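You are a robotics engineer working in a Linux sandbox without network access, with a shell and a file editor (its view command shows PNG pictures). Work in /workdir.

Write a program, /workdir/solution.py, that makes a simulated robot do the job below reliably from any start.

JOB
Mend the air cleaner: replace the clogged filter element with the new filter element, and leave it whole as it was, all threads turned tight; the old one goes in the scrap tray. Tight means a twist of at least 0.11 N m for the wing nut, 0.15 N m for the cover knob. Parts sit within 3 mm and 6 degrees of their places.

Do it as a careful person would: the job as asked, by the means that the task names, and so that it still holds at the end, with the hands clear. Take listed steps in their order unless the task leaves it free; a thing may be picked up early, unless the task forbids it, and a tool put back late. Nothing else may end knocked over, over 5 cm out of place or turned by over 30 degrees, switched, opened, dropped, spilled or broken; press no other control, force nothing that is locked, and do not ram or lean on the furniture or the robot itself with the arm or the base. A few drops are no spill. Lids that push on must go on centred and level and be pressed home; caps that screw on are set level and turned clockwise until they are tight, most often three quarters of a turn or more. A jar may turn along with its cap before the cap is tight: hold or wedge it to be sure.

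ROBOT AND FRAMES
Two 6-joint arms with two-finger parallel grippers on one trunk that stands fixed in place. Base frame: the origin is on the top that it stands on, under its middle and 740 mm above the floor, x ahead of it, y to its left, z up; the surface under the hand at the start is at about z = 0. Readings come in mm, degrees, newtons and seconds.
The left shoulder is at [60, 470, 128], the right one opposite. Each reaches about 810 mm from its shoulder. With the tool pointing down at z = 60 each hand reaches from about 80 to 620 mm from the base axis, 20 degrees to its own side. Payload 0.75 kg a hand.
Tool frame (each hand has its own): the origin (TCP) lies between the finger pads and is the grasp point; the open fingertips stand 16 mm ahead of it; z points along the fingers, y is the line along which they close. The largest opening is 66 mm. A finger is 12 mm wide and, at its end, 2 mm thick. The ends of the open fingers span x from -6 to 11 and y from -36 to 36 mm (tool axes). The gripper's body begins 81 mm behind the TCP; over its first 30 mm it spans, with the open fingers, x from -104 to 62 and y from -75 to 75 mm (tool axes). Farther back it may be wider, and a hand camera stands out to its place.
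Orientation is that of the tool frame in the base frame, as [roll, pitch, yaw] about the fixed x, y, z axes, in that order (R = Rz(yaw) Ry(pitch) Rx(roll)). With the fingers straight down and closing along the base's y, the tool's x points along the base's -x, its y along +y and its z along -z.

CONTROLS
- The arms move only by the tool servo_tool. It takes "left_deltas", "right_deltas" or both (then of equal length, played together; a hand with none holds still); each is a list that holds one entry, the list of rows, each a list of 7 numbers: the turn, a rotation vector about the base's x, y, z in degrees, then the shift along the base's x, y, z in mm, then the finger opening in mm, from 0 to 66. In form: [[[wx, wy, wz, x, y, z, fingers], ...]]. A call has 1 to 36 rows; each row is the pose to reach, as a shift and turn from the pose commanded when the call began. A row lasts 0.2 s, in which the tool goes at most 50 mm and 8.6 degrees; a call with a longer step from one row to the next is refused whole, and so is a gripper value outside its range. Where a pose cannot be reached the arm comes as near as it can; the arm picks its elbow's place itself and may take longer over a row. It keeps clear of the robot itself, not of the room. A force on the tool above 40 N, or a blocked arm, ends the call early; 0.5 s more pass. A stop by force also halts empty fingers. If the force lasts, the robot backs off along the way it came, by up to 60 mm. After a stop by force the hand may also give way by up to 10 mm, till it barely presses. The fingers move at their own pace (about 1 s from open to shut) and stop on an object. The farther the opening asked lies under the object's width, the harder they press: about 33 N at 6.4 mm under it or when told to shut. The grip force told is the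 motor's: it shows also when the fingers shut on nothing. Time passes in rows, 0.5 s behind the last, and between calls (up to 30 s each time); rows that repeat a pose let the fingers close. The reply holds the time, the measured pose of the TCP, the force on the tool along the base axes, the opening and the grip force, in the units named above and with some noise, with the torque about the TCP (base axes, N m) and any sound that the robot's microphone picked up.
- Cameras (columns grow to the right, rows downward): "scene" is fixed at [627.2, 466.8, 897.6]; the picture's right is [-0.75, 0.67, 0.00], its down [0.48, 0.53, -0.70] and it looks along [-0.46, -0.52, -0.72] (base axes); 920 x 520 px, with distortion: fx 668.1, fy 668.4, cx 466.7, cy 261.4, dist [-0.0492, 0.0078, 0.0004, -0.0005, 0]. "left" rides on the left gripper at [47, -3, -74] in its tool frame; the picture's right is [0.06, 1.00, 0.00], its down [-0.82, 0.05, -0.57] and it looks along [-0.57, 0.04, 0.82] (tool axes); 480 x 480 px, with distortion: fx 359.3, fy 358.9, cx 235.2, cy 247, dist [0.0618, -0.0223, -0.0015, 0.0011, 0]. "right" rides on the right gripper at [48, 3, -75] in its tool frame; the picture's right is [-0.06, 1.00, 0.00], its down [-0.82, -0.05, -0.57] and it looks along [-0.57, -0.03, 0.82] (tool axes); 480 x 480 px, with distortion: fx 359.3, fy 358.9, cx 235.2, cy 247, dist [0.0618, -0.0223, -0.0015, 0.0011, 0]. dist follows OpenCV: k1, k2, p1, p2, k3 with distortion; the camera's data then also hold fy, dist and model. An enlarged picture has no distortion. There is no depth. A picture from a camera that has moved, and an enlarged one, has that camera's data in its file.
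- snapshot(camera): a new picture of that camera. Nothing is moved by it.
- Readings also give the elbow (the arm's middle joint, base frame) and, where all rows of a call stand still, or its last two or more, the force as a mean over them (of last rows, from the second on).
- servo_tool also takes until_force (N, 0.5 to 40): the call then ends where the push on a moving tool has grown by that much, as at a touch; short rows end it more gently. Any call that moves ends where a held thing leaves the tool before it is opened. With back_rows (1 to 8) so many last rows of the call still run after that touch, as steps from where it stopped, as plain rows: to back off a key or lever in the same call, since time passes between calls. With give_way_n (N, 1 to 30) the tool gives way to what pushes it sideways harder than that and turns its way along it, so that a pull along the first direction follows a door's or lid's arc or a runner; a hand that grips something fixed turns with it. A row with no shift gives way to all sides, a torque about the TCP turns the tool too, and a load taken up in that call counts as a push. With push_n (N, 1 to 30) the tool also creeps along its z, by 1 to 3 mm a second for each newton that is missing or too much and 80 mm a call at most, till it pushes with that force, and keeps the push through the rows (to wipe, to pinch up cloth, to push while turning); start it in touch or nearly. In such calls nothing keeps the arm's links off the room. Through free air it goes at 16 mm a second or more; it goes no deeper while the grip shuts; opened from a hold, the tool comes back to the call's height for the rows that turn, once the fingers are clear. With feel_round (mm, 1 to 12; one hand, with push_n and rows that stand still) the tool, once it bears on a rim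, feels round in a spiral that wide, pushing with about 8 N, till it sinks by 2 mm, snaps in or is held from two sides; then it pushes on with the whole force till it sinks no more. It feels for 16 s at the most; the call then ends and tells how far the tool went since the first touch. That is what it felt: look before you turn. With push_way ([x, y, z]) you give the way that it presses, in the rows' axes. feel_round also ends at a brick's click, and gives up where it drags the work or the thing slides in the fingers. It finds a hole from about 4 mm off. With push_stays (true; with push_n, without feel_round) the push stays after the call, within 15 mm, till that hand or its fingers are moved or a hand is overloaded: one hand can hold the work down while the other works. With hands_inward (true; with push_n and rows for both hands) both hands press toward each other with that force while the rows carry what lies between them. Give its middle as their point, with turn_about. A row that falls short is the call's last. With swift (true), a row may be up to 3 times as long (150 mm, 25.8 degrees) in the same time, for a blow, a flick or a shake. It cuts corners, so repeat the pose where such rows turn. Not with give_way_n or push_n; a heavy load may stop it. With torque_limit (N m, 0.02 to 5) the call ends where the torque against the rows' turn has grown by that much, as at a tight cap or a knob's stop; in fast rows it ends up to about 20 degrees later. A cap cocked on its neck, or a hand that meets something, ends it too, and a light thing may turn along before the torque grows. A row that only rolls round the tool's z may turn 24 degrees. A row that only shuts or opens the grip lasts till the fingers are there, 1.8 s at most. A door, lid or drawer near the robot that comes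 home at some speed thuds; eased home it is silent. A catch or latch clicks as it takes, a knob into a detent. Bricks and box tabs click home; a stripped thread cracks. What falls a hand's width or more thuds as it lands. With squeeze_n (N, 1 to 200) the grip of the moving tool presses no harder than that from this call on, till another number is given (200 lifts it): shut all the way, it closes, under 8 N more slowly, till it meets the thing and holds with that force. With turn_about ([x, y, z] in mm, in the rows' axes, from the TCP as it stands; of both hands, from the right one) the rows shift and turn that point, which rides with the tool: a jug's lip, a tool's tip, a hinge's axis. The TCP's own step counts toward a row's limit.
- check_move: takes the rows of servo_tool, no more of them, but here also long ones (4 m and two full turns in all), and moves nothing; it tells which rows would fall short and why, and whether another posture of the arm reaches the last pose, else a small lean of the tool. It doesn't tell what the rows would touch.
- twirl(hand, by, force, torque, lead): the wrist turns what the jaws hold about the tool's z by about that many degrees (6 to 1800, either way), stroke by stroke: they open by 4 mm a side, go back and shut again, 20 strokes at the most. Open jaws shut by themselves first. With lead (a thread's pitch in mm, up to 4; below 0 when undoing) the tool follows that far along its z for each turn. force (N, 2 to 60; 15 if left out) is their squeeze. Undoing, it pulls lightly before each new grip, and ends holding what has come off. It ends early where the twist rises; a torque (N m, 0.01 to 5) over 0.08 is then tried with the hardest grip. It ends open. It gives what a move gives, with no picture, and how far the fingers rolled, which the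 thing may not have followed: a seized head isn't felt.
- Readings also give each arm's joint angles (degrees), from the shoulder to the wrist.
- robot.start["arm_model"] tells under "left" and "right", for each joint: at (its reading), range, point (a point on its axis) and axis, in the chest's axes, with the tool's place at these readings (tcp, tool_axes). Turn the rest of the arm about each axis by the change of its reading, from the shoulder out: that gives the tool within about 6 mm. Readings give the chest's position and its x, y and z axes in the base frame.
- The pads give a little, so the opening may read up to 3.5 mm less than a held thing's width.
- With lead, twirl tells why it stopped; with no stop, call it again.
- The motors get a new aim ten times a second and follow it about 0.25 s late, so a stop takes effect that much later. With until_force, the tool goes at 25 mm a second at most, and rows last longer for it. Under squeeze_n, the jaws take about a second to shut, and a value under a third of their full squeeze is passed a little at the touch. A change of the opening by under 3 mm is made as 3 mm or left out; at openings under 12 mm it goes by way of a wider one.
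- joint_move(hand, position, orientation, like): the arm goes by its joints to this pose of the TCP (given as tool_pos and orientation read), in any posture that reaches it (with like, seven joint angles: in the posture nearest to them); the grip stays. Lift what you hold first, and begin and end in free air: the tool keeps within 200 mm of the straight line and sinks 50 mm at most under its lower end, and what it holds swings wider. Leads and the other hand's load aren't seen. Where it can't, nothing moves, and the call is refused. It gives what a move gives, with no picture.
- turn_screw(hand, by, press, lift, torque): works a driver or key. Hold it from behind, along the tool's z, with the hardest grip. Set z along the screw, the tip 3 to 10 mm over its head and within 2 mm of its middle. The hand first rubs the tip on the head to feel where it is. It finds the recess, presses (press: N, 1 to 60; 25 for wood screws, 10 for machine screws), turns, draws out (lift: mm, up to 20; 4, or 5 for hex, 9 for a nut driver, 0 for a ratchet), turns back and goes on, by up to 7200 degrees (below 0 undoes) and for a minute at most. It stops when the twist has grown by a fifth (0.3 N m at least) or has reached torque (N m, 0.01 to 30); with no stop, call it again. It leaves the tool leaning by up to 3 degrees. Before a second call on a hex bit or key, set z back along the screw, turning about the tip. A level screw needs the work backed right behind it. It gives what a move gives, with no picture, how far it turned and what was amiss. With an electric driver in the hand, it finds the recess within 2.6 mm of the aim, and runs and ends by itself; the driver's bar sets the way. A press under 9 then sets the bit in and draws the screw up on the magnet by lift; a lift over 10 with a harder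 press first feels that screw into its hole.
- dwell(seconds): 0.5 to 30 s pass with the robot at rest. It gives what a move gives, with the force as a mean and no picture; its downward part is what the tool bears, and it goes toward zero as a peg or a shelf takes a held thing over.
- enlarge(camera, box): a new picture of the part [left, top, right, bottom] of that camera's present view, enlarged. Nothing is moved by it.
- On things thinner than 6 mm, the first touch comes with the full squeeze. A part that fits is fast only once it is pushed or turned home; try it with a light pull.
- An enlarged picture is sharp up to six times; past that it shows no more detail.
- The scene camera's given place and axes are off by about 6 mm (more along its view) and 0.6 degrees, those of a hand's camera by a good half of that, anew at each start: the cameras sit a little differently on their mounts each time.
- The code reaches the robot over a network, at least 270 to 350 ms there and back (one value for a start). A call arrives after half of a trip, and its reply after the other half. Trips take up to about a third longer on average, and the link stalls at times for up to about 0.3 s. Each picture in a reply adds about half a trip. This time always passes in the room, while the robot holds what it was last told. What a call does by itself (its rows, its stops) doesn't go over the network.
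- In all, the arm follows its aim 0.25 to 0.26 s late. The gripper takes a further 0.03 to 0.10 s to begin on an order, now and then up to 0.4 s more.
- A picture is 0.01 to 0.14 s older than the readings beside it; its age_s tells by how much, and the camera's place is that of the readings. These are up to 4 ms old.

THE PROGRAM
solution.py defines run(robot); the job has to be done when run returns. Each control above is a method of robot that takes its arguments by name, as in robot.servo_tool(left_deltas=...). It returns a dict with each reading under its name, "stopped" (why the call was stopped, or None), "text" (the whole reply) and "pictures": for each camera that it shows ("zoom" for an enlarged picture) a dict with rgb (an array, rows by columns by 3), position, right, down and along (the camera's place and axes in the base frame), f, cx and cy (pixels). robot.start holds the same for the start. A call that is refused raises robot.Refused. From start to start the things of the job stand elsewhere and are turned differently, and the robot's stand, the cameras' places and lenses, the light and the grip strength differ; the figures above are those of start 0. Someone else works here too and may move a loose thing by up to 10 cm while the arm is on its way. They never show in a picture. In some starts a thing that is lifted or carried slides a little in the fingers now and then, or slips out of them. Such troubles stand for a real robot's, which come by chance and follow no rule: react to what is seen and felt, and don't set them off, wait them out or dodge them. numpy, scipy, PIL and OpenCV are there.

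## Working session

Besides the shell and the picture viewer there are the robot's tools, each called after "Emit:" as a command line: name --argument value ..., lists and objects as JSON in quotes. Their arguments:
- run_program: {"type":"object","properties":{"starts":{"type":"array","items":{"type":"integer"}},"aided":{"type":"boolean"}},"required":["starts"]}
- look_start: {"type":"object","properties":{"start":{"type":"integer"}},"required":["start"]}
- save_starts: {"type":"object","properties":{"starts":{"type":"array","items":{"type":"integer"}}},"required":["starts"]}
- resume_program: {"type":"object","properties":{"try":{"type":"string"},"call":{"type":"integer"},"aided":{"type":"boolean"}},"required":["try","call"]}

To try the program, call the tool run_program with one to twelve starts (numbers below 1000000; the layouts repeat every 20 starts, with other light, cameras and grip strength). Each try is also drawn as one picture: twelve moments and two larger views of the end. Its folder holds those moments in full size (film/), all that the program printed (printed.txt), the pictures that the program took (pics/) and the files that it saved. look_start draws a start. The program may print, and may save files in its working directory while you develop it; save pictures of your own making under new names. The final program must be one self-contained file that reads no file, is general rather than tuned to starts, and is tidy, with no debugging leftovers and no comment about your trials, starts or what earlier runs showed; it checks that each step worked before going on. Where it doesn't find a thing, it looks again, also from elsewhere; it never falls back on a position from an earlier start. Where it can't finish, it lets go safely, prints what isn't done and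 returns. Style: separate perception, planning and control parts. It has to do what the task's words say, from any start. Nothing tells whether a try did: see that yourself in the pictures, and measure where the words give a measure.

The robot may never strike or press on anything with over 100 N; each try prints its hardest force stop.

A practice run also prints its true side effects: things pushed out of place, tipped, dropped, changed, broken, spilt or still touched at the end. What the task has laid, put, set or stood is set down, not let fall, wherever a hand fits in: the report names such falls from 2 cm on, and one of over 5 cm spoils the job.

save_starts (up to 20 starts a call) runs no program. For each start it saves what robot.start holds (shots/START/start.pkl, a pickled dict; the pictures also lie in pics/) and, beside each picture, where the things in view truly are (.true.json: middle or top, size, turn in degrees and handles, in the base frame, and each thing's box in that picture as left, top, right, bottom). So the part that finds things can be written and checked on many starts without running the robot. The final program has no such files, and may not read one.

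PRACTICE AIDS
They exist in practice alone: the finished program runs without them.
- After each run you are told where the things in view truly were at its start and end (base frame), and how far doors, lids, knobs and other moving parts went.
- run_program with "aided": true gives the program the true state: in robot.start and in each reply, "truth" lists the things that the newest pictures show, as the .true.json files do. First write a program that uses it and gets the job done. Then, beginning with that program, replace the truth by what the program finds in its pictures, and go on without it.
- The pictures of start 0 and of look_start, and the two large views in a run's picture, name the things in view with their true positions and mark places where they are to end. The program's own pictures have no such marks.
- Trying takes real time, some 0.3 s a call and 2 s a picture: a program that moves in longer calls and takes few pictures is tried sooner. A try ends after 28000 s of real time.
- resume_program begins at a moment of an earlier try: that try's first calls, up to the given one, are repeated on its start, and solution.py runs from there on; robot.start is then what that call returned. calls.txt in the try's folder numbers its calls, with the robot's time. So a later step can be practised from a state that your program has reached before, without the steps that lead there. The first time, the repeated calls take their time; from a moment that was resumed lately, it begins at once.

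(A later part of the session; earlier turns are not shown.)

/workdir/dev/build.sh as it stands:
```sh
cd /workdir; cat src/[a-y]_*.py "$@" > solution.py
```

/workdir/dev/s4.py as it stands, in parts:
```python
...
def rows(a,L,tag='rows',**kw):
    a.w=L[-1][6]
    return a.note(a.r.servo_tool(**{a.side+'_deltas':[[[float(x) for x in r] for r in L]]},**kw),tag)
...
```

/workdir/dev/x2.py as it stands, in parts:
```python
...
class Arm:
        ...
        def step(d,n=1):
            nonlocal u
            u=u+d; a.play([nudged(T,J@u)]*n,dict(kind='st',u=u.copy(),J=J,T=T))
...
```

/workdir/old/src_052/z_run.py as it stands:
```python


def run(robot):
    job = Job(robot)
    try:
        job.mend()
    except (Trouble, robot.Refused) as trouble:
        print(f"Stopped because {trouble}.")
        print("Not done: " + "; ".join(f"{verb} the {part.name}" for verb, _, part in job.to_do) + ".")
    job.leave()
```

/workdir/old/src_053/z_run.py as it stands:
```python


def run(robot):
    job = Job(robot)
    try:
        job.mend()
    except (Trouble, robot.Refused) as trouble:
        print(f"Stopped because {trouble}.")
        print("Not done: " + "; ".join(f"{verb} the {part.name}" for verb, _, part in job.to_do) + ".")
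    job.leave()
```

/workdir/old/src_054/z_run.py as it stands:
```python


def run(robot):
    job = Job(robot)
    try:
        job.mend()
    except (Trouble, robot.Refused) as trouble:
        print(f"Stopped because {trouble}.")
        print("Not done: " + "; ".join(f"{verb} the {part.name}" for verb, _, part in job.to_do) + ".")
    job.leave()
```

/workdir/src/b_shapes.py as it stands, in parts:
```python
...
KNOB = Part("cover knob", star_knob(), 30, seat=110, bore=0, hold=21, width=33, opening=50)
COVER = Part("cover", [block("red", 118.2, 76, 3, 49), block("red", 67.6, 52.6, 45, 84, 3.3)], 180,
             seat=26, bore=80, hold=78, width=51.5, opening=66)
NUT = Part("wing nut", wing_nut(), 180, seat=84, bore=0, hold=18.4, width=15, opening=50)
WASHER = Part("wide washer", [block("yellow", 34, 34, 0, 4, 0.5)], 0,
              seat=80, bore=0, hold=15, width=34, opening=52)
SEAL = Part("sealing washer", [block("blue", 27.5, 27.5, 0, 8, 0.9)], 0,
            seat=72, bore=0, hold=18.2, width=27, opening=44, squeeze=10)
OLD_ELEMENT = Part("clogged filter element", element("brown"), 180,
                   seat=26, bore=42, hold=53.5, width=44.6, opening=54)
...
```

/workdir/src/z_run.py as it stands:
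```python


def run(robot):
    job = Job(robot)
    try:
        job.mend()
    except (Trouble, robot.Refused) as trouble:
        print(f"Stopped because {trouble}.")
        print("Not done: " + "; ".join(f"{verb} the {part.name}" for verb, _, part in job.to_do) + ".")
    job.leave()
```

```bash
cd /workdir; grep -h 'END air cleaner cover' runs/05[0-4]_*/dev.txt | awk '{print $(NF-2)}' | sort -n | uniq -c
```

```text
      9 -91.0
     30 -90.0
      9 -89.0
      2 89.0
     11 90.0
      7 91.0
```

```bash
cd /workdir
cat dev/slip2.py dev/m_slip2.py; sh dev/build.sh dev/hook.py dev/slip2.py dev/m_slip2.py && python -c "import solution"
```

```text
# ---- dev: let a held part fall at a chosen moment of a lift ----
PLAN=[]   # (part, caller, height of the underside from which it falls)
_play2=Arm.play
def play2(s,rows,**o):
    ok=_play2(s,rows,**o)
    for p in PLAN:
        if s.part is p[0] and p[1] in callers(6) and s.load[2,3]>p[2]:
            PLAN.remove(p); part,s.part,s.nose=s.part,None,0.; say('!!! DROPPED',part.name,p[1],round(s.load[2,3]) if s.part else round((s.hand@s.held)[2,3]))
            s.opening=min(66.,s.width+10); _play2(s,[s.command]); s.opening=0; _play2(s,[s.command])
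            raise Trouble(f"the {part.name} left the fingers")
    return ok
Arm.play=play2
def seed(robot): return int(abs(sum(robot.start['right_tool_pos'])+robot.start['pictures']['scene']['position'][0]*7)*10)
_rec=Job.recover
def rec(s,part):
    try: return _rec(s,part)
    finally:
        t=truth(s.robot,'cleaner cover' if part is COVER else part.name); say('!!! RECOVERED?',part.name,part in s.bench.places,round(s.raised[part],1),'true',np.round(carried(inverse(s.cleaner)@frame(),t['centre'])),t.get('tilt'))
Job.recover=rec
def run(robot):
    robot=Spy(robot); rng=np.random.default_rng(seed(robot)+SALT)
    PLAN[:]=choose(rng); say('!!! DROP PLAN',[(p[0].name,p[1],round(p[2])) for p in PLAN])
    try:
        j=Job(robot); _att.__defaults__=(4,)
        try: j.mend(); say('DONE',robot.t)
        except (Trouble,robot.Refused) as t: say('FAILED',t)
        j.leave()
    finally: save()
SALT=0
def choose(rng):
    return [(KNOB,'lift_off',rng.uniform(118,125)),(NUT,'lift_off',rng.uniform(92,125)),(WASHER,'lift_off',rng.uniform(85,125)),(SEAL,'lift_off',rng.uniform(80,125)),
            (NEW_ELEMENT,'rise',20),(SEAL,'rise',20),(WASHER,'rise',20),(NUT,'rise',20),(COVER,'rise',20),(KNOB,'rise',20)]
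```

```bash
cd /workdir && cat > dev/m_slip3.py <<'E'
SALT=0
def choose(rng):
    return [(COVER,'lift_off',rng.uniform(95,124)),(OLD_ELEMENT,'lift_off',rng.uniform(85,124)),((KNOB,NUT,WASHER,SEAL)[rng.integers(4)],'rise',20)]
E
grep -h -E 'DROPPED|RECOVERED' runs/04[456]_*/dev.txt | cut -c1-120 | head -40; sh dev/build.sh dev/hook.py dev/slip2.py dev/m_slip3.py && python -c "import solution"
```

```text
!!! DROPPED (8.0, 16.0)
!!! RECOVERED? cover True true [215. 88. 42.] 0
!!! DROPPED 2
!!! RECOVERED? wide washer True true [ 44. 171. 2.] 0
!!! DROPPED (12.0, -15.0)
!!! RECOVERED? sealing washer True true [177. 148. 4.] 0
!!! DROPPED (-12.0, -13.0)
!!! RECOVERED? clogged filter element True true [-76. 119. 23.] 0
!!! DROPPED (14.0, 7.0)
!!! RECOVERED? cover True true [17. 6. 88.] 19
!!! RECOVERED? cover False true [-15. 13. 214.] 8
!!! RECOVERED? cover True true [27. 44. 87.] 52
!!! DROPPED (-9.0, -3.0)
!!! RECOVERED? cover True true [-109. -158. 42.] 0
!!! DROPPED (8.0, 19.0)
!!! RECOVERED? wide washer True true [-251. 9. 206.] 0
!!! DROPPED (-7.0, 11.0)
!!! RECOVERED? sealing washer True true [ 0. 0. 76.] 0
!!! DROPPED (10.0, -15.0)
!!! RECOVERED? clogged filter element False true [ 3. 2. 88.] 52
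!!! RECOVERED? clogged filter element True true [ 3. 2. 88.] 52
!!! RECOVERED? clogged filter element False true [ 3. 2. 88.] 52
!!! DROPPED (8.0, -1.0)
!!! RECOVERED? cover True true [-103. -158. 42.] 0
!!! DROPPED 2
!!! RECOVERED? wide washer True true [-256. -43. 2.] 0
!!! DROPPED (7.0, -25.0)
!!! RECOVERED? sealing washer True true [-245. -12. 4.] 0
!!! DROPPED (8.0, -5.0)
!!! RECOVERED? clogged filter element True true [ 81. 110. 23.] 0
!!! DROPPED (-15.0, -8.0)
!!! RECOVERED? cover True true [-123. 154. 42.] 0
!!! DROPPED (-26.0, 8.0)
!!! RECOVERED? wide washer True true [-211. -154. 2.] 0
!!! DROPPED (-7.0, -13.0)
!!! RECOVERED? sealing washer True true [-237. -53. 4.] 180
!!! DROPPED 2
!!! RECOVERED? clogged filter element True true [ 53. 120. 23.] 180
!!! DROPPED (14.0, 7.0)
!!! RECOVERED? cover True true [-291. -14. 42.] 0
```

Emit:
run_program --starts '[600,603,606,611,613,614,617,619]' --aided true

```text
start 600: the program ran to its end; ended at 1814 s after 1290 calls; force stops 0; side effects: none; picture: runs/055_start600/film.png
truly, at the start (base frame, mm): new filter element middle [122.0, -273.0, 23.0], turned 36.0 degrees; air cleaner cover middle [170.0, -70.0, 68.0], turned 90.0 degrees; cover knob middle [170.0, -70.0, 121.0], turned 90.0 degrees; scrap top [50.0, 200.0, 4.0], turned 90.0 degrees
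truly, at the end (base frame, mm): air cleaner cover middle [170.0, -71.0, 68.0], turned 90.0 degrees; cover knob middle [170.0, -70.0, 121.0], turned -116.0 degrees; clogged filter element middle [49.0, 201.0, 27.0], turned 90.0 degrees; scrap top [50.0, 200.0, 4.0], turned 90.0 degrees; scrap tray middle [50.0, 200.0, 15.0], turned 90.0 degrees

start 603: the program ran to its end; ended at 2136 s after 1475 calls; force stops 0; side effects: none; picture: runs/055_start603/film.png
truly, at the start (base frame, mm): new filter element middle [213.0, 212.0, 23.0], turned -123.0 degrees; air cleaner cover middle [180.0, 20.0, 68.0], turned -90.0 degrees; cover knob middle [180.0, 20.0, 121.0], turned -90.0 degrees; scrap top [300.0, -250.0, 4.0], turned -90.0 degrees; leaflet middle [503.0, 149.0, 133.0], turned -108.0 degrees; scrap tray middle [300.0, -250.0, 15.0], turned -90.0 degrees
truly, at the end (base frame, mm): air cleaner cover middle [180.0, 20.0, 68.0], turned -91.0 degrees; cover knob middle [180.0, 20.0, 121.0], turned -89.0 degrees; clogged filter element middle [301.0, -251.0, 27.0], turned -90.0 degrees; scrap top [300.0, -250.0, 4.0], turned -90.0 degrees; scrap tray middle [300.0, -250.0, 15.0], turned -90.0 degrees; leaflet middle [503.0, 149.0, 133.0], turned -108.0 degrees

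start 606: the program ran to its end; ended at 1878 s after 1383 calls; force stops 0; side effects: none; picture: runs/055_start606/film.png
truly, at the start (base frame, mm): new filter element middle [338.0, 220.0, 23.0], turned 36.0 degrees; air cleaner cover middle [230.0, 70.0, 68.0], turned -90.0 degrees; cover knob middle [230.0, 70.0, 121.0], turned -90.0 degrees; scrap top [350.0, -200.0, 4.0], turned -90.0 degrees; leaflet middle [522.0, 189.0, 133.0], turned -90.0 degrees; scrap tray middle [350.0, -200.0, 15.0], turned -90.0 degrees
truly, at the end (base frame, mm): air cleaner cover middle [230.0, 70.0, 68.0], turned -90.0 degrees; cover knob middle [230.0, 70.0, 121.0], turned -97.0 degrees; clogged filter element middle [349.0, -199.0, 27.0], turned -89.0 degrees; scrap top [350.0, -200.0, 4.0], turned -90.0 degrees; scrap tray middle [350.0, -200.0, 15.0], turned -90.0 degrees; leaflet middle [522.0, 189.0, 133.0], turned -90.0 degrees

start 611: the program ran to its end; ended at 1832 s after 1302 calls; force stops 0; side effects: none; picture: runs/055_start611/film.png
truly, at the start (base frame, mm): new filter element middle [64.0, -262.0, 23.0], turned 171.0 degrees; air cleaner cover middle [220.0, -20.0, 68.0], turned 90.0 degrees; cover knob middle [220.0, -20.0, 121.0], turned 90.0 degrees; scrap top [100.0, 250.0, 4.0], turned 90.0 degrees; scrap tray middle [100.0, 250.0, 15.0], turned 90.0 degrees
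truly, at the end (base frame, mm): air cleaner cover middle [220.0, -20.0, 68.0], turned 90.0 degrees; cover knob middle [231.0, -179.0, 14.0], turned -110.0 degrees; clogged filter element middle [341.0, -5.0, 23.0], turned 90.0 degrees; scrap top [100.0, 250.0, 4.0], turned 90.0 degrees; scrap tray middle [100.0, 250.0, 15.0], turned 90.0 degrees

start 613: the program ran to its end; ended at 2237 s after 1444 calls; force stops 0; side effects: none; picture: runs/055_start613/film.png
truly, at the start (base frame, mm): new filter element middle [251.0, 271.0, 23.0], turned -35.0 degrees; air cleaner cover middle [130.0, -30.0, 68.0], turned -90.0 degrees; cover knob middle [130.0, -30.0, 121.0], turned -90.0 degrees; scrap top [250.0, -300.0, 4.0], turned -90.0 degrees; leaflet middle [461.0, -89.0, 133.0], turned -79.0 degrees; scrap tray middle [250.0, -300.0, 15.0], turned -90.0 degrees
truly, at the end (base frame, mm): air cleaner cover middle [130.0, -31.0, 68.0], turned -89.0 degrees; cover knob middle [130.0, -30.0, 121.0], turned -104.0 degrees; clogged filter element middle [250.0, -300.0, 27.0], turned -90.0 degrees; scrap top [250.0, -300.0, 4.0], turned -90.0 degrees; scrap tray middle [250.0, -300.0, 15.0], turned -90.0 degrees; leaflet middle [461.0, -89.0, 133.0], turned -79.0 degrees

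start 614: the program ran to its end; ended at 2176 s after 1485 calls; force stops 0; side effects: none; picture: runs/055_start614/film.png
truly, at the start (base frame, mm): new filter element middle [61.0, -198.0, 23.0], turned 92.0 degrees; air cleaner cover middle [170.0, -120.0, 68.0], turned 90.0 degrees; cover knob middle [170.0, -120.0, 121.0], turned 90.0 degrees; scrap top [50.0, 150.0, 4.0], turned 90.0 degrees
truly, at the end (base frame, mm): air cleaner cover middle [169.0, -119.0, 68.0], turned 91.0 degrees; cover knob middle [170.0, -120.0, 121.0], turned -115.0 degrees; clogged filter element middle [46.0, 150.0, 27.0], turned 90.0 degrees; scrap top [50.0, 150.0, 4.0], turned 90.0 degrees; scrap tray middle [50.0, 150.0, 15.0], turned 90.0 degrees

start 617: the program ran to its end; ended at 2140 s after 1469 calls; force stops 0; side effects: none; picture: runs/055_start617/film.png
truly, at the start (base frame, mm): new filter element middle [321.0, 250.0, 23.0], turned -83.0 degrees; air cleaner cover middle [130.0, 70.0, 68.0], turned -90.0 degrees; cover knob middle [130.0, 70.0, 121.0], turned -90.0 degrees; scrap top [250.0, -200.0, 4.0], turned -90.0 degrees; scrap tray middle [250.0, -200.0, 15.0], turned -90.0 degrees; leaflet middle [509.0, 27.0, 133.0], turned -94.0 degrees
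truly, at the end (base frame, mm): air cleaner cover middle [130.0, 70.0, 68.0], turned -90.0 degrees; cover knob middle [130.0, 70.0, 121.0], turned -150.0 degrees; clogged filter element middle [251.0, -200.0, 27.0], turned -90.0 degrees; scrap top [250.0, -200.0, 4.0], turned -90.0 degrees; scrap tray middle [250.0, -200.0, 15.0], turned -90.0 degrees

start 619: the program ran to its end; ended at 2062 s after 1453 calls; force stops 0; side effects: none; picture: runs/055_start619/film.png
truly, at the start (base frame, mm): new filter element middle [359.0, 153.0, 23.0], turned -64.0 degrees; air cleaner cover middle [230.0, 70.0, 68.0], turned -90.0 degrees; cover knob middle [230.0, 70.0, 121.0], turned -90.0 degrees; scrap top [350.0, -200.0, 4.0], turned -90.0 degrees; scrap tray middle [350.0, -200.0, 15.0], turned -90.0 degrees; leaflet middle [603.0, 168.0, 133.0], turned -85.0 degrees
truly, at the end (base frame, mm): air cleaner cover middle [230.0, 70.0, 68.0], turned -89.0 degrees; cover knob middle [230.0, 70.0, 121.0], turned -150.0 degrees; clogged filter element middle [350.0, -201.0, 27.0], turned -90.0 degrees; scrap top [350.0, -200.0, 4.0], turned -90.0 degrees; scrap tray middle [350.0, -200.0, 15.0], turned -90.0 degrees
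```

```bash
cd /workdir; grep -E '!!! (TROUBLE|DROPPED|RECOVERED)|^(DONE|FAILED)' runs/055_*/dev.txt | sed 's/runs.055_start//; s/.dev.txt//' | cut -c1-150; grep -c SURPRISE runs/055_*/dev.txt | tr '\n' ' '
```

```text
600:!!! DROPPED cover lift_off 105
600:!!! TROUBLE play2<glide<lift_off<remove the cover left the fingers
600:!!! RECOVERED? cover False 0.0 true [-0. 0. 68.] 0
600:!!! DROPPED clogged filter element lift_off 92
600:!!! TROUBLE play2<glide<lift_off<remove the clogged filter element left the fingers
600:!!! RECOVERED? clogged filter element False 0.0 true [ 1. 0. 49.] 0
600:!!! DROPPED sealing washer rise 37
600:!!! TROUBLE play2<go_straight<rise<pick the sealing washer left the fingers
600:!!! RECOVERED? sealing washer True 0.0 true [ 169. -154. 4.] 0
600:DONE 1810.1
603:!!! DROPPED cover lift_off 105
603:!!! TROUBLE play2<glide<lift_off<remove the cover left the fingers
603:!!! RECOVERED? cover True 12.0 true [-167. 151. 42.] 0
603:!!! DROPPED clogged filter element lift_off 102
603:!!! TROUBLE play2<glide<lift_off<remove the clogged filter element left the fingers
603:!!! RECOVERED? clogged filter element False 0.0 true [ 1. 0. 49.] 0
603:!!! DROPPED sealing washer rise 39
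603:!!! TROUBLE play2<go_straight<rise<pick the sealing washer left the fingers
603:!!! RECOVERED? sealing washer True 0.0 true [-277. 23. 4.] 0
603:!!! TROUBLE see_on_bench<pick<fetch<install the sealing washer is not where it was
603:!!! RECOVERED? sealing washer True 0.0 true [-298. 101. 4.] 0
603:DONE 2131.9
606:!!! DROPPED cover lift_off 114
606:!!! TROUBLE play2<glide<lift_off<remove the cover left the fingers
606:!!! RECOVERED? cover False 0.0 true [ 0. 1. 68.] 0
606:!!! TROUBLE play<play<play2<glide the wide washer left the fingers
606:!!! RECOVERED? wide washer False 0.0 true [-1. 0. 82.] 0
606:!!! DROPPED clogged filter element lift_off 95
606:!!! TROUBLE play2<glide<lift_off<remove the clogged filter element left the fingers
606:!!! RECOVERED? clogged filter element False 0.0 true [ 1. -1. 49.] 0
606:!!! DROPPED wing nut rise 42
606:!!! TROUBLE play2<go_straight<rise<pick the wing nut left the fingers
606:!!! RECOVERED? wing nut True 6.8 true [-194. -59. 9.] 0
606:DONE 1873.5
611:!!! DROPPED cover lift_off 105
611:!!! TROUBLE play2<glide<lift_off<remove the cover left the fingers
611:!!! RECOVERED? cover True 12.0 true [143. 163. 42.] 0
611:!!! DROPPED clogged filter element lift_off 92
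611:!!! TROUBLE play2<glide<lift_off<remove the clogged filter element left the fingers
611:!!! RECOVERED? clogged filter element False 0.0 true [ 0. 1. 49.] 0
611:!!! TROUBLE play<play<play2<go_straight the new filter element left the fingers
611:!!! RECOVERED? new filter element True 0.0 true [ 246. -156. 23.] 0
611:!!! DROPPED cover knob rise 42
611:!!! TROUBLE play2<go_straight<rise<pick the cover knob left the fingers
611:!!! RECOVERED? cover knob True 6.8 true [159. 11. 14.] 44
611:!!! TROUBLE see_on_bench<pick<fetch<install the cover knob is not where it was
611:!!! RECOVERED? cover knob True 6.8 true [159. 11. 14.] 44
611:!!! TROUBLE see_on_bench<pick<fetch<install the cover knob is not where it was
611:!!! RECOVERED? cover knob True 6.8 true [159. 11. 14.] 44
611:!!! TROUBLE see_on_bench<pick<fetch<install the cover knob is not where it was
611:FAILED the cover knob is not where it was
613:!!! DROPPED cover lift_off 102
613:!!! TROUBLE play2<glide<lift_off<remove the cover left the fingers
613:!!! RECOVERED? cover True 0.0 true [-286. -20. 42.] 0
613:!!! DROPPED clogged filter element lift_off 119
613:!!! TROUBLE play2<glide<lift_off<remove the clogged filter element left the fingers
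613:!!! RECOVERED? clogged filter element True 6.0 true [-24. 119. 23.] 0
613:!!! DROPPED sealing washer rise 39
613:!!! TROUBLE play2<go_straight<rise<pick the sealing washer left the fingers
613:!!! RECOVERED? sealing washer True 0.0 true [-195. -88. 4.] 0
613:!!! TROUBLE see_on_bench<pick<fetch<install the cover is not where it was
613:!!! RECOVERED? cover True 0.0 true [-316. 30. 42.] 0
613:DONE 2233.3
614:!!! DROPPED cover lift_off 120
614:!!! TROUBLE play2<glide<lift_off<remove the cover left the fingers
614:!!! RECOVERED? cover False 0.0 true [-1. 0. 68.] 0
614:!!! DROPPED clogged filter element lift_off 104
614:!!! TROUBLE play2<glide<lift_off<remove the clogged filter element left the fingers
614:!!! RECOVERED? clogged filter element True 24.0 true [-179. -1. 23.] 0
614:!!! TROUBLE slide_on<install<do_next_step<att the new filter element catches on the foam sleeve
614:!!! RECOVERED? new filter element True 0.0 true [ 63. -127. 23.] 0
614:!!! DROPPED wide washer rise 39
614:!!! TROUBLE play2<go_straight<rise<pick the wide washer left the fingers
614:!!! RECOVERED? wide washer True 0.0 true [181. 117. 2.] 0
614:DONE 2171.2
617:!!! DROPPED cover lift_off 120
617:!!! TROUBLE play2<glide<lift_off<remove the cover left the fingers
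617:!!! RECOVERED? cover False 0.0 true [ 1. 0. 68.] 0
617:!!! DROPPED clogged filter element lift_off 94
617:!!! TROUBLE play2<glide<lift_off<remove the clogged filter element left the fingers
617:!!! RECOVERED? clogged filter element False 0.0 true [-1. 0. 49.] 0
617:!!! DROPPED cover knob rise 40
617:!!! TROUBLE play2<go_straight<rise<pick the cover knob left the fingers
617:!!! RECOVERED? cover knob True 6.3 true [-158. -6. 11.] 0
617:DONE 2136.0
619:!!! DROPPED cover lift_off 102
619:!!! TROUBLE play2<glide<lift_off<remove the cover left the fingers
619:!!! RECOVERED? cover True 12.0 true [ -98. -163. 42.] 0
619:!!! DROPPED clogged filter element lift_off 96
619:!!! TROUBLE play2<glide<lift_off<remove the clogged filter element left the fingers
619:!!! RECOVERED? clogged filter element False 0.0 true [-1. -0. 49.] 0
619:!!! TROUBLE see_on_bench<pick<fetch<install the cover is not where it was
619:!!! RECOVERED? cover True 12.0 true [-161. -145. 42.] 0
619:!!! DROPPED cover knob rise 40
619:!!! TROUBLE play2<go_straight<rise<pick the cover knob left the fingers
619:!!! RECOVERED? cover knob True 6.3 true [-158. -6. 11.] 0
619:DONE 2057.7
runs/055_start600/dev.txt:0 runs/055_start603/dev.txt:16 runs/055_start606/dev.txt:14 runs/055_start611/dev.txt:0 runs/055_start613/dev.txt:4 runs/055_start614/dev.txt:0 runs/055_start617/dev.txt:2 runs/055_start619/dev.txt:0 
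```

```bash
cd /workdir && python - <<'E'
import glob,re,collections
n=0; rows=[]
for d in sorted(glob.glob('runs/0[2-9]*')):
    try: T=open(d+'/dev.txt').read().split('\n')
    except Exception: continue
    if not any(l.startswith(('DONE','FAILED')) for l in T): continue
    n+=1
    for i,l in enumerate(T):
        if re.match(r'\d+ t\d+',l) and 'left the tool' in l or ('TROUBLE' in l and 'left the fingers' in l and 'DROPPED' not in T[i-1]+T[i-2]+T[i-3] and 'left the tool' not in T[i-1]):
            prev=[x for x in T[:i] if re.match(r'\d+ t\d+',x)][-1]; step=[x for x in T[:i] if x.startswith('=== STEP')]
            rows.append((d[5:],step[-1][9:].split(' call')[0] if step else '',' '.join(prev.split()[3:8])[:70],l[:70] if 'TROUBLE' in l else '',[x[:6] for x in T if x.startswith(('DONE','FAILED'))][0]))
print(n)
for r in rows: print(*r,sep=' | ')
E
```

```text
173
027_start0 |  | grip<grasp<pick [359.7 -87.3 15.6] h90 | !!! TROUBLE play<play<_free_step<rise the wide washer left the fingers | FAILED
030_start0 | remove clogged filter element | glide<lift_off<remove [169.3 -77.3 92.3] h90 | !!! TROUBLE play<play<glide<lift_off the clogged filter element left t | FAILED
030_start0 | install new filter element | glide<lift_off<remove [170.4 -78. 117.1] h90 | !!! TROUBLE play<play<glide<lift_off the new filter element left the f | FAILED
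030_start0 | install new filter element | glide<lift_off<remove [169.2 -79.2 117.9] h90 | !!! TROUBLE play<play<glide<lift_off the new filter element left the f | FAILED
033_start8 | install new filter element | grip<grasp<pick [315.4 252.4 50.6] h-163 | !!! TROUBLE play<play<rise<pick the new filter element left the finger | FAILED
033_start8 | install new filter element | glide<lift_off<remove [233.5 78.2 118.1] h-90 | !!! TROUBLE play<play<glide<lift_off the new filter element left the f | FAILED
034_start3 | install new filter element | trim<centre_sleeve<install [172.3 18.6 62.4] h-89 |  | DONE 1
034_start3 | install new filter element | travel<centre_sleeve<install [174.7 21.7 69.1] h-90 |  | DONE 1
035_start15 | install new filter element | grip<centre_sleeve<install [238.7 72.4 68.8] h-91 |  | DONE 1
035_start15 | install new filter element | grip<centre_sleeve<install [237.4 66.5 67.7] h-91 |  | DONE 1
035_start5 | install new filter element | trim<shift<centre_sleeve [156.5 -7.5 68.7] h88 |  | DONE 1
035_start5 | install new filter element | travel<shift<centre_sleeve [157.1 -2.4 72.8] h89 |  | DONE 1
035_start5 | install new filter element | trim<shift<centre_sleeve [158.7 -5.2 72.4] h88 |  | DONE 1
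036_start12 | install new filter element | trim<centre_sleeve<install [230.3 67.6 63.9] h-91 |  | DONE 1
036_start12 | install new filter element | trim<centre_sleeve<install [232.1 67.3 64. ] |  | DONE 1
036_start12 | install new filter element | trim<centre_sleeve<install [231. 61.1 64.7] h-90 |  | DONE 1
036_start18 | install new filter element | trim<centre_sleeve<install [191.4 122.9 64.3] h-89 |  | DONE 2
036_start18 | install new filter element | glide<centre_sleeve<install [191.5 115.4 65.3] h-90 |  | DONE 2
036_start18 | install new filter element | grip<centre_sleeve<install [191.9 115.7 64.7] h-90 |  | DONE 2
036_start18 | install new filter element | trim<centre_sleeve<install [190.6 122.7 65. ] |  | DONE 2
036_start18 | install new filter element | glide<centre_sleeve<install [191.5 120.9 65.2] h-90 |  | DONE 2
036_start18 | install new filter element | glide<centre_sleeve<install [190.9 116.9 64.8] h-90 |  | DONE 2
036_start19 | install new filter element | trim<centre_sleeve<install [219. 73.4 61.4] h-90 |  | DONE 2
036_start19 | install new filter element | glide<centre_sleeve<install [220.8 65. 64.5] h-90 |  | DONE 2
036_start19 | install new filter element | trim<shift<centre_sleeve [219.5 64.2 68.5] h-91 |  | DONE 2
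036_start19 | install new filter element | trim<shift<centre_sleeve [219.5 65.3 69.4] h-90 |  | DONE 2
036_start19 | install new filter element | trim<shift<centre_sleeve [219.6 64.2 69.5] h-90 |  | DONE 2
036_start19 | install new filter element | glide<centre_sleeve<install [220.8 75.2 63.4] h-90 |  | DONE 2
036_start19 | install new filter element | grip<centre_sleeve<install [220.3 75.1 63.1] h-91 |  | DONE 2
036_start19 | install new filter element | trim<centre_sleeve<install [220.6 66.7 64.3] h-90 |  | DONE 2
036_start19 | install new filter element | grip<centre_sleeve<install [220.8 66.3 64.1] h-90 |  | DONE 2
036_start19 | install new filter element | shift<centre_sleeve<install [220.7 65.8 65.4] h-90 |  | DONE 2
036_start6 | install new filter element | trim<centre_sleeve<install [228.4 72.5 64.4] h-90 |  | DONE 1
037_start18 | install new filter element | trim<centre_sleeve<install [192.5 123.2 63.4] h-89 |  | DONE 1
037_start3 | install new filter element | trim<centre_sleeve<install [174.3 20.7 64.6] h-89 |  | DONE 1
037_start3 | install new filter element | trim<centre_sleeve<install [171.7 23.1 63.9] h-90 |  | DONE 1
038_start102 | install new filter element | trim<centre_sleeve<install [ 126.9 -116.1 63.3] |  | DONE 1
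038_start102 | install new filter element | grip<centre_sleeve<install [ 127.1 -115.5 64. |  | DONE 1
038_start113 | install new filter element | grip<centre_sleeve<install [122.3 -21.9 62.6] h-90 |  | DONE 1
039_start114 | install new filter element | glide<centre_sleeve<install [ 196.6 -112.6 64.3] |  | DONE 1
039_start114 | install new filter element | grip<centre_sleeve<install [ 196.1 -112.7 63.7] |  | DONE 1
039_start114 | scrap clogged filter element | grip<grasp<pick [200.4 70. 51.8] h-90 | !!! TROUBLE play<play<rise<pick the clogged filter element left the fi | DONE 1
039_start200 | install new filter element | trim<centre_sleeve<install [186.1 -80. 61.9] h90 |  | DONE 1
039_start201 | install new filter element | trim<centre_sleeve<install [ 217. -105.5 65. |  | DONE 1
039_start206 | remove clogged filter element | glide<lift_off<remove [230.6 76.1 177.1] h-90 | !!! TROUBLE play<play<travel<fly the clogged filter element left the f | FAILED
039_start206 | install new filter element | trim<centre_sleeve<install [229.6 74.9 64.3] h-92 |  | FAILED
039_start211 | remove cover | glide<lift_off<remove [219.3 -9.8 207. ] | !!! TROUBLE play<play<travel<fly the cover left the fingers | FAILED
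039_start212 | install new filter element | trim<centre_sleeve<install [219.4 59.3 62.4] h-90 |  | DONE 1
039_start218 | install new filter element | grip<centre_sleeve<install [189.9 125.6 64.6] h-90 |  | DONE 1
040_start17 | remove wing nut | glide<lift_off [107.5 91.5 128.9] h-90 | !!! TROUBLE play<play<glide<lift_off the clogged filter element left t | FAILED
042_start0 | remove cover | glide<lift_off<remove [169.2 -76.6 140.5] h90 | !!! TROUBLE play<play<glide<lift_off the cover left the fingers | FAILED
043_start16 | remove cover | glide<lift_off<free_hand [215.8 -1.5 203.4] h78 | !!! TROUBLE play<play<travel<fly the cover left the fingers | FAILED
043_start18 | remove clogged filter element | glide<lift_off<remove [192.9 121.2 85.8] h-90 | !!! TROUBLE play<play<glide<lift_off the clogged filter element left t | DONE 1
047_start305 | remove wing nut | play2<grip<grasp [170.7 -19.3 104.1] h-88 | !!! TROUBLE play<play<play2<roll the wing nut left the fingers | FAILED
047_start305 | install new filter element | play2<trim<centre_sleeve [169.4 -21.3 64.9] h90 |  | FAILED
047_start305 | install new filter element | play2<trim<centre_sleeve [170. -22.2 64.1] h90 |  | FAILED
047_start305 | install cover | play2<go_straight<rise [ 32.1 -236.1 116.9] | !!! TROUBLE play<play<play2<travel the cover left the fingers | FAILED
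047_start312 | remove wing nut | play2<grip<grasp [233.1 65.5 109.6] h-102 | !!! TROUBLE play<play<play2<roll the wing nut left the fingers | FAILED
048_start401 | install new filter element | trim<centre_sleeve<install [ 209.1 -119. 63.5] |  | DONE 1
048_start404 | remove clogged filter element | glide<lift_off<remove [182.8 23.2 100.8] h-90 | !!! TROUBLE play<play<glide<lift_off the clogged filter element left t | DONE 1
048_start407 | install wide washer | go_straight<rise<pick [199.5 304.1 54.1] h-45 | !!! TROUBLE play<play<travel<fly the wide washer left the fingers | FAILED
048_start407 | install wide washer | go_straight<rise<pick [202.4 295.6 54.1] h-135 | !!! TROUBLE play<play<travel<fly the wide washer left the fingers | FAILED
048_start408 | install new filter element | trim<centre_sleeve<install [235.9 69.1 61.7] h-89 |  | DONE 1
048_start409 | install new filter element | glide<centre_sleeve<install [187.5 38.2 65.4] h-89 |  | DONE 1
048_start409 | install new filter element | trim<centre_sleeve<install [187.6 34.5 63.8] h-89 |  | DONE 1
049_start420 | remove clogged filter element | play2<glide<lift_off [173.5 -74.3 94. ] | !!! TROUBLE play<play<play2<glide the clogged filter element left the  | DONE 2
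049_start436 | remove cover | play2<glide<lift_off [231. -25.3 157.7] h90 | !!! TROUBLE play<play<play2<glide the cover left the fingers | DONE 2
050_start438 | install new filter element | play2<trim<centre_sleeve [186.6 96.5 64.4] h-90 |  | FAILED
050_start438 | install new filter element | play2<shift<centre_sleeve [187.2 93.8 67.3] h-90 |  | FAILED
051_start421 | remove clogged filter element | play2<glide<lift_off [ 224.3 -121.4 179.9] | !!! TROUBLE play<play<play2<travel the clogged filter element left the | FAILED
051_start421 | install new filter element | play2<glide<centre_sleeve [ 224.1 -122.4 65.2] |  | FAILED
051_start421 | install wide washer | play2<glide<slide_on [ 224. -121.3 139.3] | !!! TROUBLE play<play<play2<glide the wide washer left the fingers | FAILED
051_start438 | install new filter element | play2<glide<centre_sleeve [187.3 96.6 65.2] h-90 |  | DONE 2
051_start442 | install new filter element | play2<go_straight<rise [ 72.6 -258.7 90.3] | !!! TROUBLE play<play<play2<travel the new filter element left the fin | FAILED
051_start445 | install new filter element | play2<trim<centre_sleeve [166.4 -12.1 65.6] h91 |  | FAILED
051_start445 | install new filter element | play2<grip<centre_sleeve [166.3 -11.7 65.8] h91 |  | FAILED
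051_start445 | install new filter element | play2<glide<centre_sleeve [166.9 -5.6 65.2] h90 |  | FAILED
051_start445 | install new filter element | play2<glide<centre_sleeve [166.7 -6.2 64. ] |  | FAILED
051_start445 | install new filter element | play2<trim<centre_sleeve [166.7 4. 64.1] h89 |  | FAILED
052_start407 | remove clogged filter element | glide<lift_off<remove [220.5 50.3 101.4] h-90 | !!! TROUBLE play<play<glide<lift_off the clogged filter element left t | DONE 1
052_start417 | install new filter element | glide<centre_sleeve<install [118. 83.8 64.6] h-88 |  | DONE 1
052_start417 | install new filter element | grip<centre_sleeve<install [118.3 83.8 64.1] h-88 |  | DONE 1
052_start417 | install new filter element | trim<centre_sleeve<install [118.3 83.1 65.1] h-88 |  | DONE 1
052_start417 | install new filter element | go_straight<rise<pick [303.5 266.7 92.7] h-81 | !!! TROUBLE play<play<travel<fly the new filter element left the finge | DONE 1
052_start417 | install new filter element | glide<centre_sleeve<install [118.1 81.7 65. ] |  | DONE 1
052_start422 | install new filter element | trim<centre_sleeve<install [ 130.8 -131.1 64.6] |  | DONE 2
052_start424 | install new filter element | glide<centre_sleeve<install [171.7 13.6 64.4] h-91 |  | DONE 1
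052_start426 | install new filter element | glide<centre_sleeve<install [253.9 108.2 63.9] h-88 |  | DONE 1
053_start500 | install new filter element | play2<trim<centre_sleeve [178.6 -85. 61. ] |  | DONE 1
053_start502 | install new filter element | play2<grip<centre_sleeve [ 126.7 -127.8 64.9] |  | DONE 2
053_start505 | install new filter element | play2<trim<centre_sleeve [160. -5.1 64.1] h89 |  | DONE 1
053_start505 | install wide washer | play2<go_straight<rise [ 337.1 -150. 54.8] | !!! TROUBLE play<play<play2<travel the wide washer left the fingers | DONE 1
053_start513 | install new filter element | play2<glide<centre_sleeve [129.8 -23.6 64.7] h-91 |  | DONE 1
053_start513 | install new filter element | play2<glide<centre_sleeve [128.8 -21.2 63.2] h-91 |  | DONE 1
053_start518 | install new filter element | play2<trim<centre_sleeve [184. 115.7 64.2] h-89 |  | DONE 2
053_start518 | install new filter element | play2<grip<centre_sleeve [184.4 116. 64.3] h-90 |  | DONE 2
054_start521 | install new filter element | trim<centre_sleeve<install [ 209.6 -118.3 63.9] |  | DONE 1
054_start523 | remove cover | glide<lift_off<remove [173. 33.4 196. ] | !!! TROUBLE play<play<glide<lift_off the cover left the fingers | DONE 2
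054_start538 | install new filter element | grip<centre_sleeve<install [174.4 105.4 64.8] h-90 |  | DONE 1
054_start543 | remove clogged filter element | glide<lift_off<remove [180.9 27.8 180.4] h-89 | !!! TROUBLE play<play<travel<fly the clogged filter element left the f | DONE 1
055_start603 | install new filter element | play2<trim<centre_sleeve [164.3 29.1 62.8] h-86 |  | DONE 2
055_start606 | remove wide washer | play2<glide<lift_off [230.7 61.1 98.8] h-90 | !!! TROUBLE play<play<play2<glide the wide washer left the fingers | DONE 1
055_start611 | install new filter element | play2<grip<grasp [ 71. -258.7 52.2] | !!! TROUBLE play<play<play2<go_straight the new filter element left th | FAILED
055_start613 | install new filter element | play2<glide<centre_sleeve [130.7 -27.7 62.8] h-78 |  | DONE 2
055_start613 | install new filter element | play2<trim<centre_sleeve [130.3 -28.3 62.4] h-90 |  | DONE 2
055_start617 | install new filter element | play2<glide<centre_sleeve [133.8 53. 64.4] h-88 |  | DONE 2
055_start617 | install new filter element | play2<glide<centre_sleeve [133.1 50.8 64. ] |  | DONE 2
055_start617 | install new filter element | play2<glide<centre_sleeve [133.7 49.4 65.1] h-90 |  | DONE 2
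055_start617 | install new filter element | play2<glide<centre_sleeve [133. 50. 64.] h-90 |  | DONE 2
```

```bash
cd /workdir
sh dev/build.sh src/z_run.py; awk 'length>120 {print FILENAME":"FNR": "length": "$0}' src/*.py; python - <<'E'
import ast,re,collections
src=open('/workdir/solution.py').read(); t=ast.parse(src)
names=collections.Counter()
for n in ast.walk(t):
    if isinstance(n,ast.Name) and isinstance(n.ctx,ast.Load): names[n.id]+=1
    if isinstance(n,ast.Attribute) and isinstance(n.ctx,ast.Load): names[n.attr]+=1
for n in ast.walk(t):
    if isinstance(n,(ast.FunctionDef,ast.ClassDef)) and not names[n.name] and not n.name.startswith('__'): print('unused def',n.name)
    if isinstance(n,ast.Name) and isinstance(n.ctx,ast.Store) and not names[n.id]: print('unused name',n.id,n.lineno)
    if isinstance(n,ast.Attribute) and isinstance(n.ctx,ast.Store) and not names[n.attr]: print('unused attr',n.attr,n.lineno)
    if isinstance(n,(ast.Import,ast.ImportFrom)):
        for a in n.names:
            if not names[a.asname or a.name]: print('unused import',a.name)
    if isinstance(n,ast.FunctionDef):
        used={m.id for m in ast.walk(n) if isinstance(m,ast.Name) and isinstance(m.ctx,ast.Load)}
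        for a in n.args.args:
            if a.arg not in used and a.arg!='self': print('unused arg',n.name,a.arg)
        for m in ast.walk(n):
            if isinstance(m,ast.Name) and isinstance(m.ctx,ast.Store) and m.id not in used and m.id!='_': print('unused local',n.name,m.id)
print(len(src.split('\n')))
print([n.name for n in ast.walk(t) if isinstance(n,ast.FunctionDef) and not ast.get_docstring(n) and n.end_lineno-n.lineno>8])
E
```

```text
src/c_vision.py:331: 122:         yield locate(view, thing.shape, upright(place, 0 if near is None else yaw_of(near)), radius, thing.period, spread)
src/c_vision.py:344: 122:     """The pose of a part that may lean, lie on top of something or hang on the stud, if two or more views agree on it."""
src/c_vision.py:348: 125:     guesses += [near @ pose([0, 0, 85], turn(45 * along(way))) @ pose([0, 0, -part.height / 2]) for way in range(0, 360, 45)]
src/c_vision.py:355: 123:         if support > most and where[2, 2] > 0.5 and sum(view.share(placed(part.shape, where)) > 0.5 for view in views) > 1:
src/f_arm.py:121: 122:                 lag = np.clip(0 if self.stopped else self._lag(), self._lead(self.angles, -1), self._lead(self.angles, 1))
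src/g_job.py:463: 123:             ran = arm.roll(self.axis, end - start, PITCH * (end - start) / 360, 3 if fresh else 0, pace, torque_limit=0.12)
src/g_job.py:564: 122:         """Find all that lies about, and with it a part that may have fallen. Returns the part in the form that it has."""
unused def run
unused name _ 567
unused name _ 567
unused name _ 623
unused name _ 755
unused name _ 816
unused name _ 896
unused name _ 1050
unused name _ 1071
unused name _ 1079
unused name _ 1087
unused name _ 1303
unused name _ 1354
unused name _ 1530
unused name _ 1592
unused name _ 1626
unused name _ 1689
unused name _ 872
unused name _ 729
unused name _ 1606
unused name _ 1756
unused name _ 1786
1788
['__init__', '__init__', '__init__', '_note', 'grasp_on_stud', 'screw_tight', 'remove', 'install', 'do_next_step']
```

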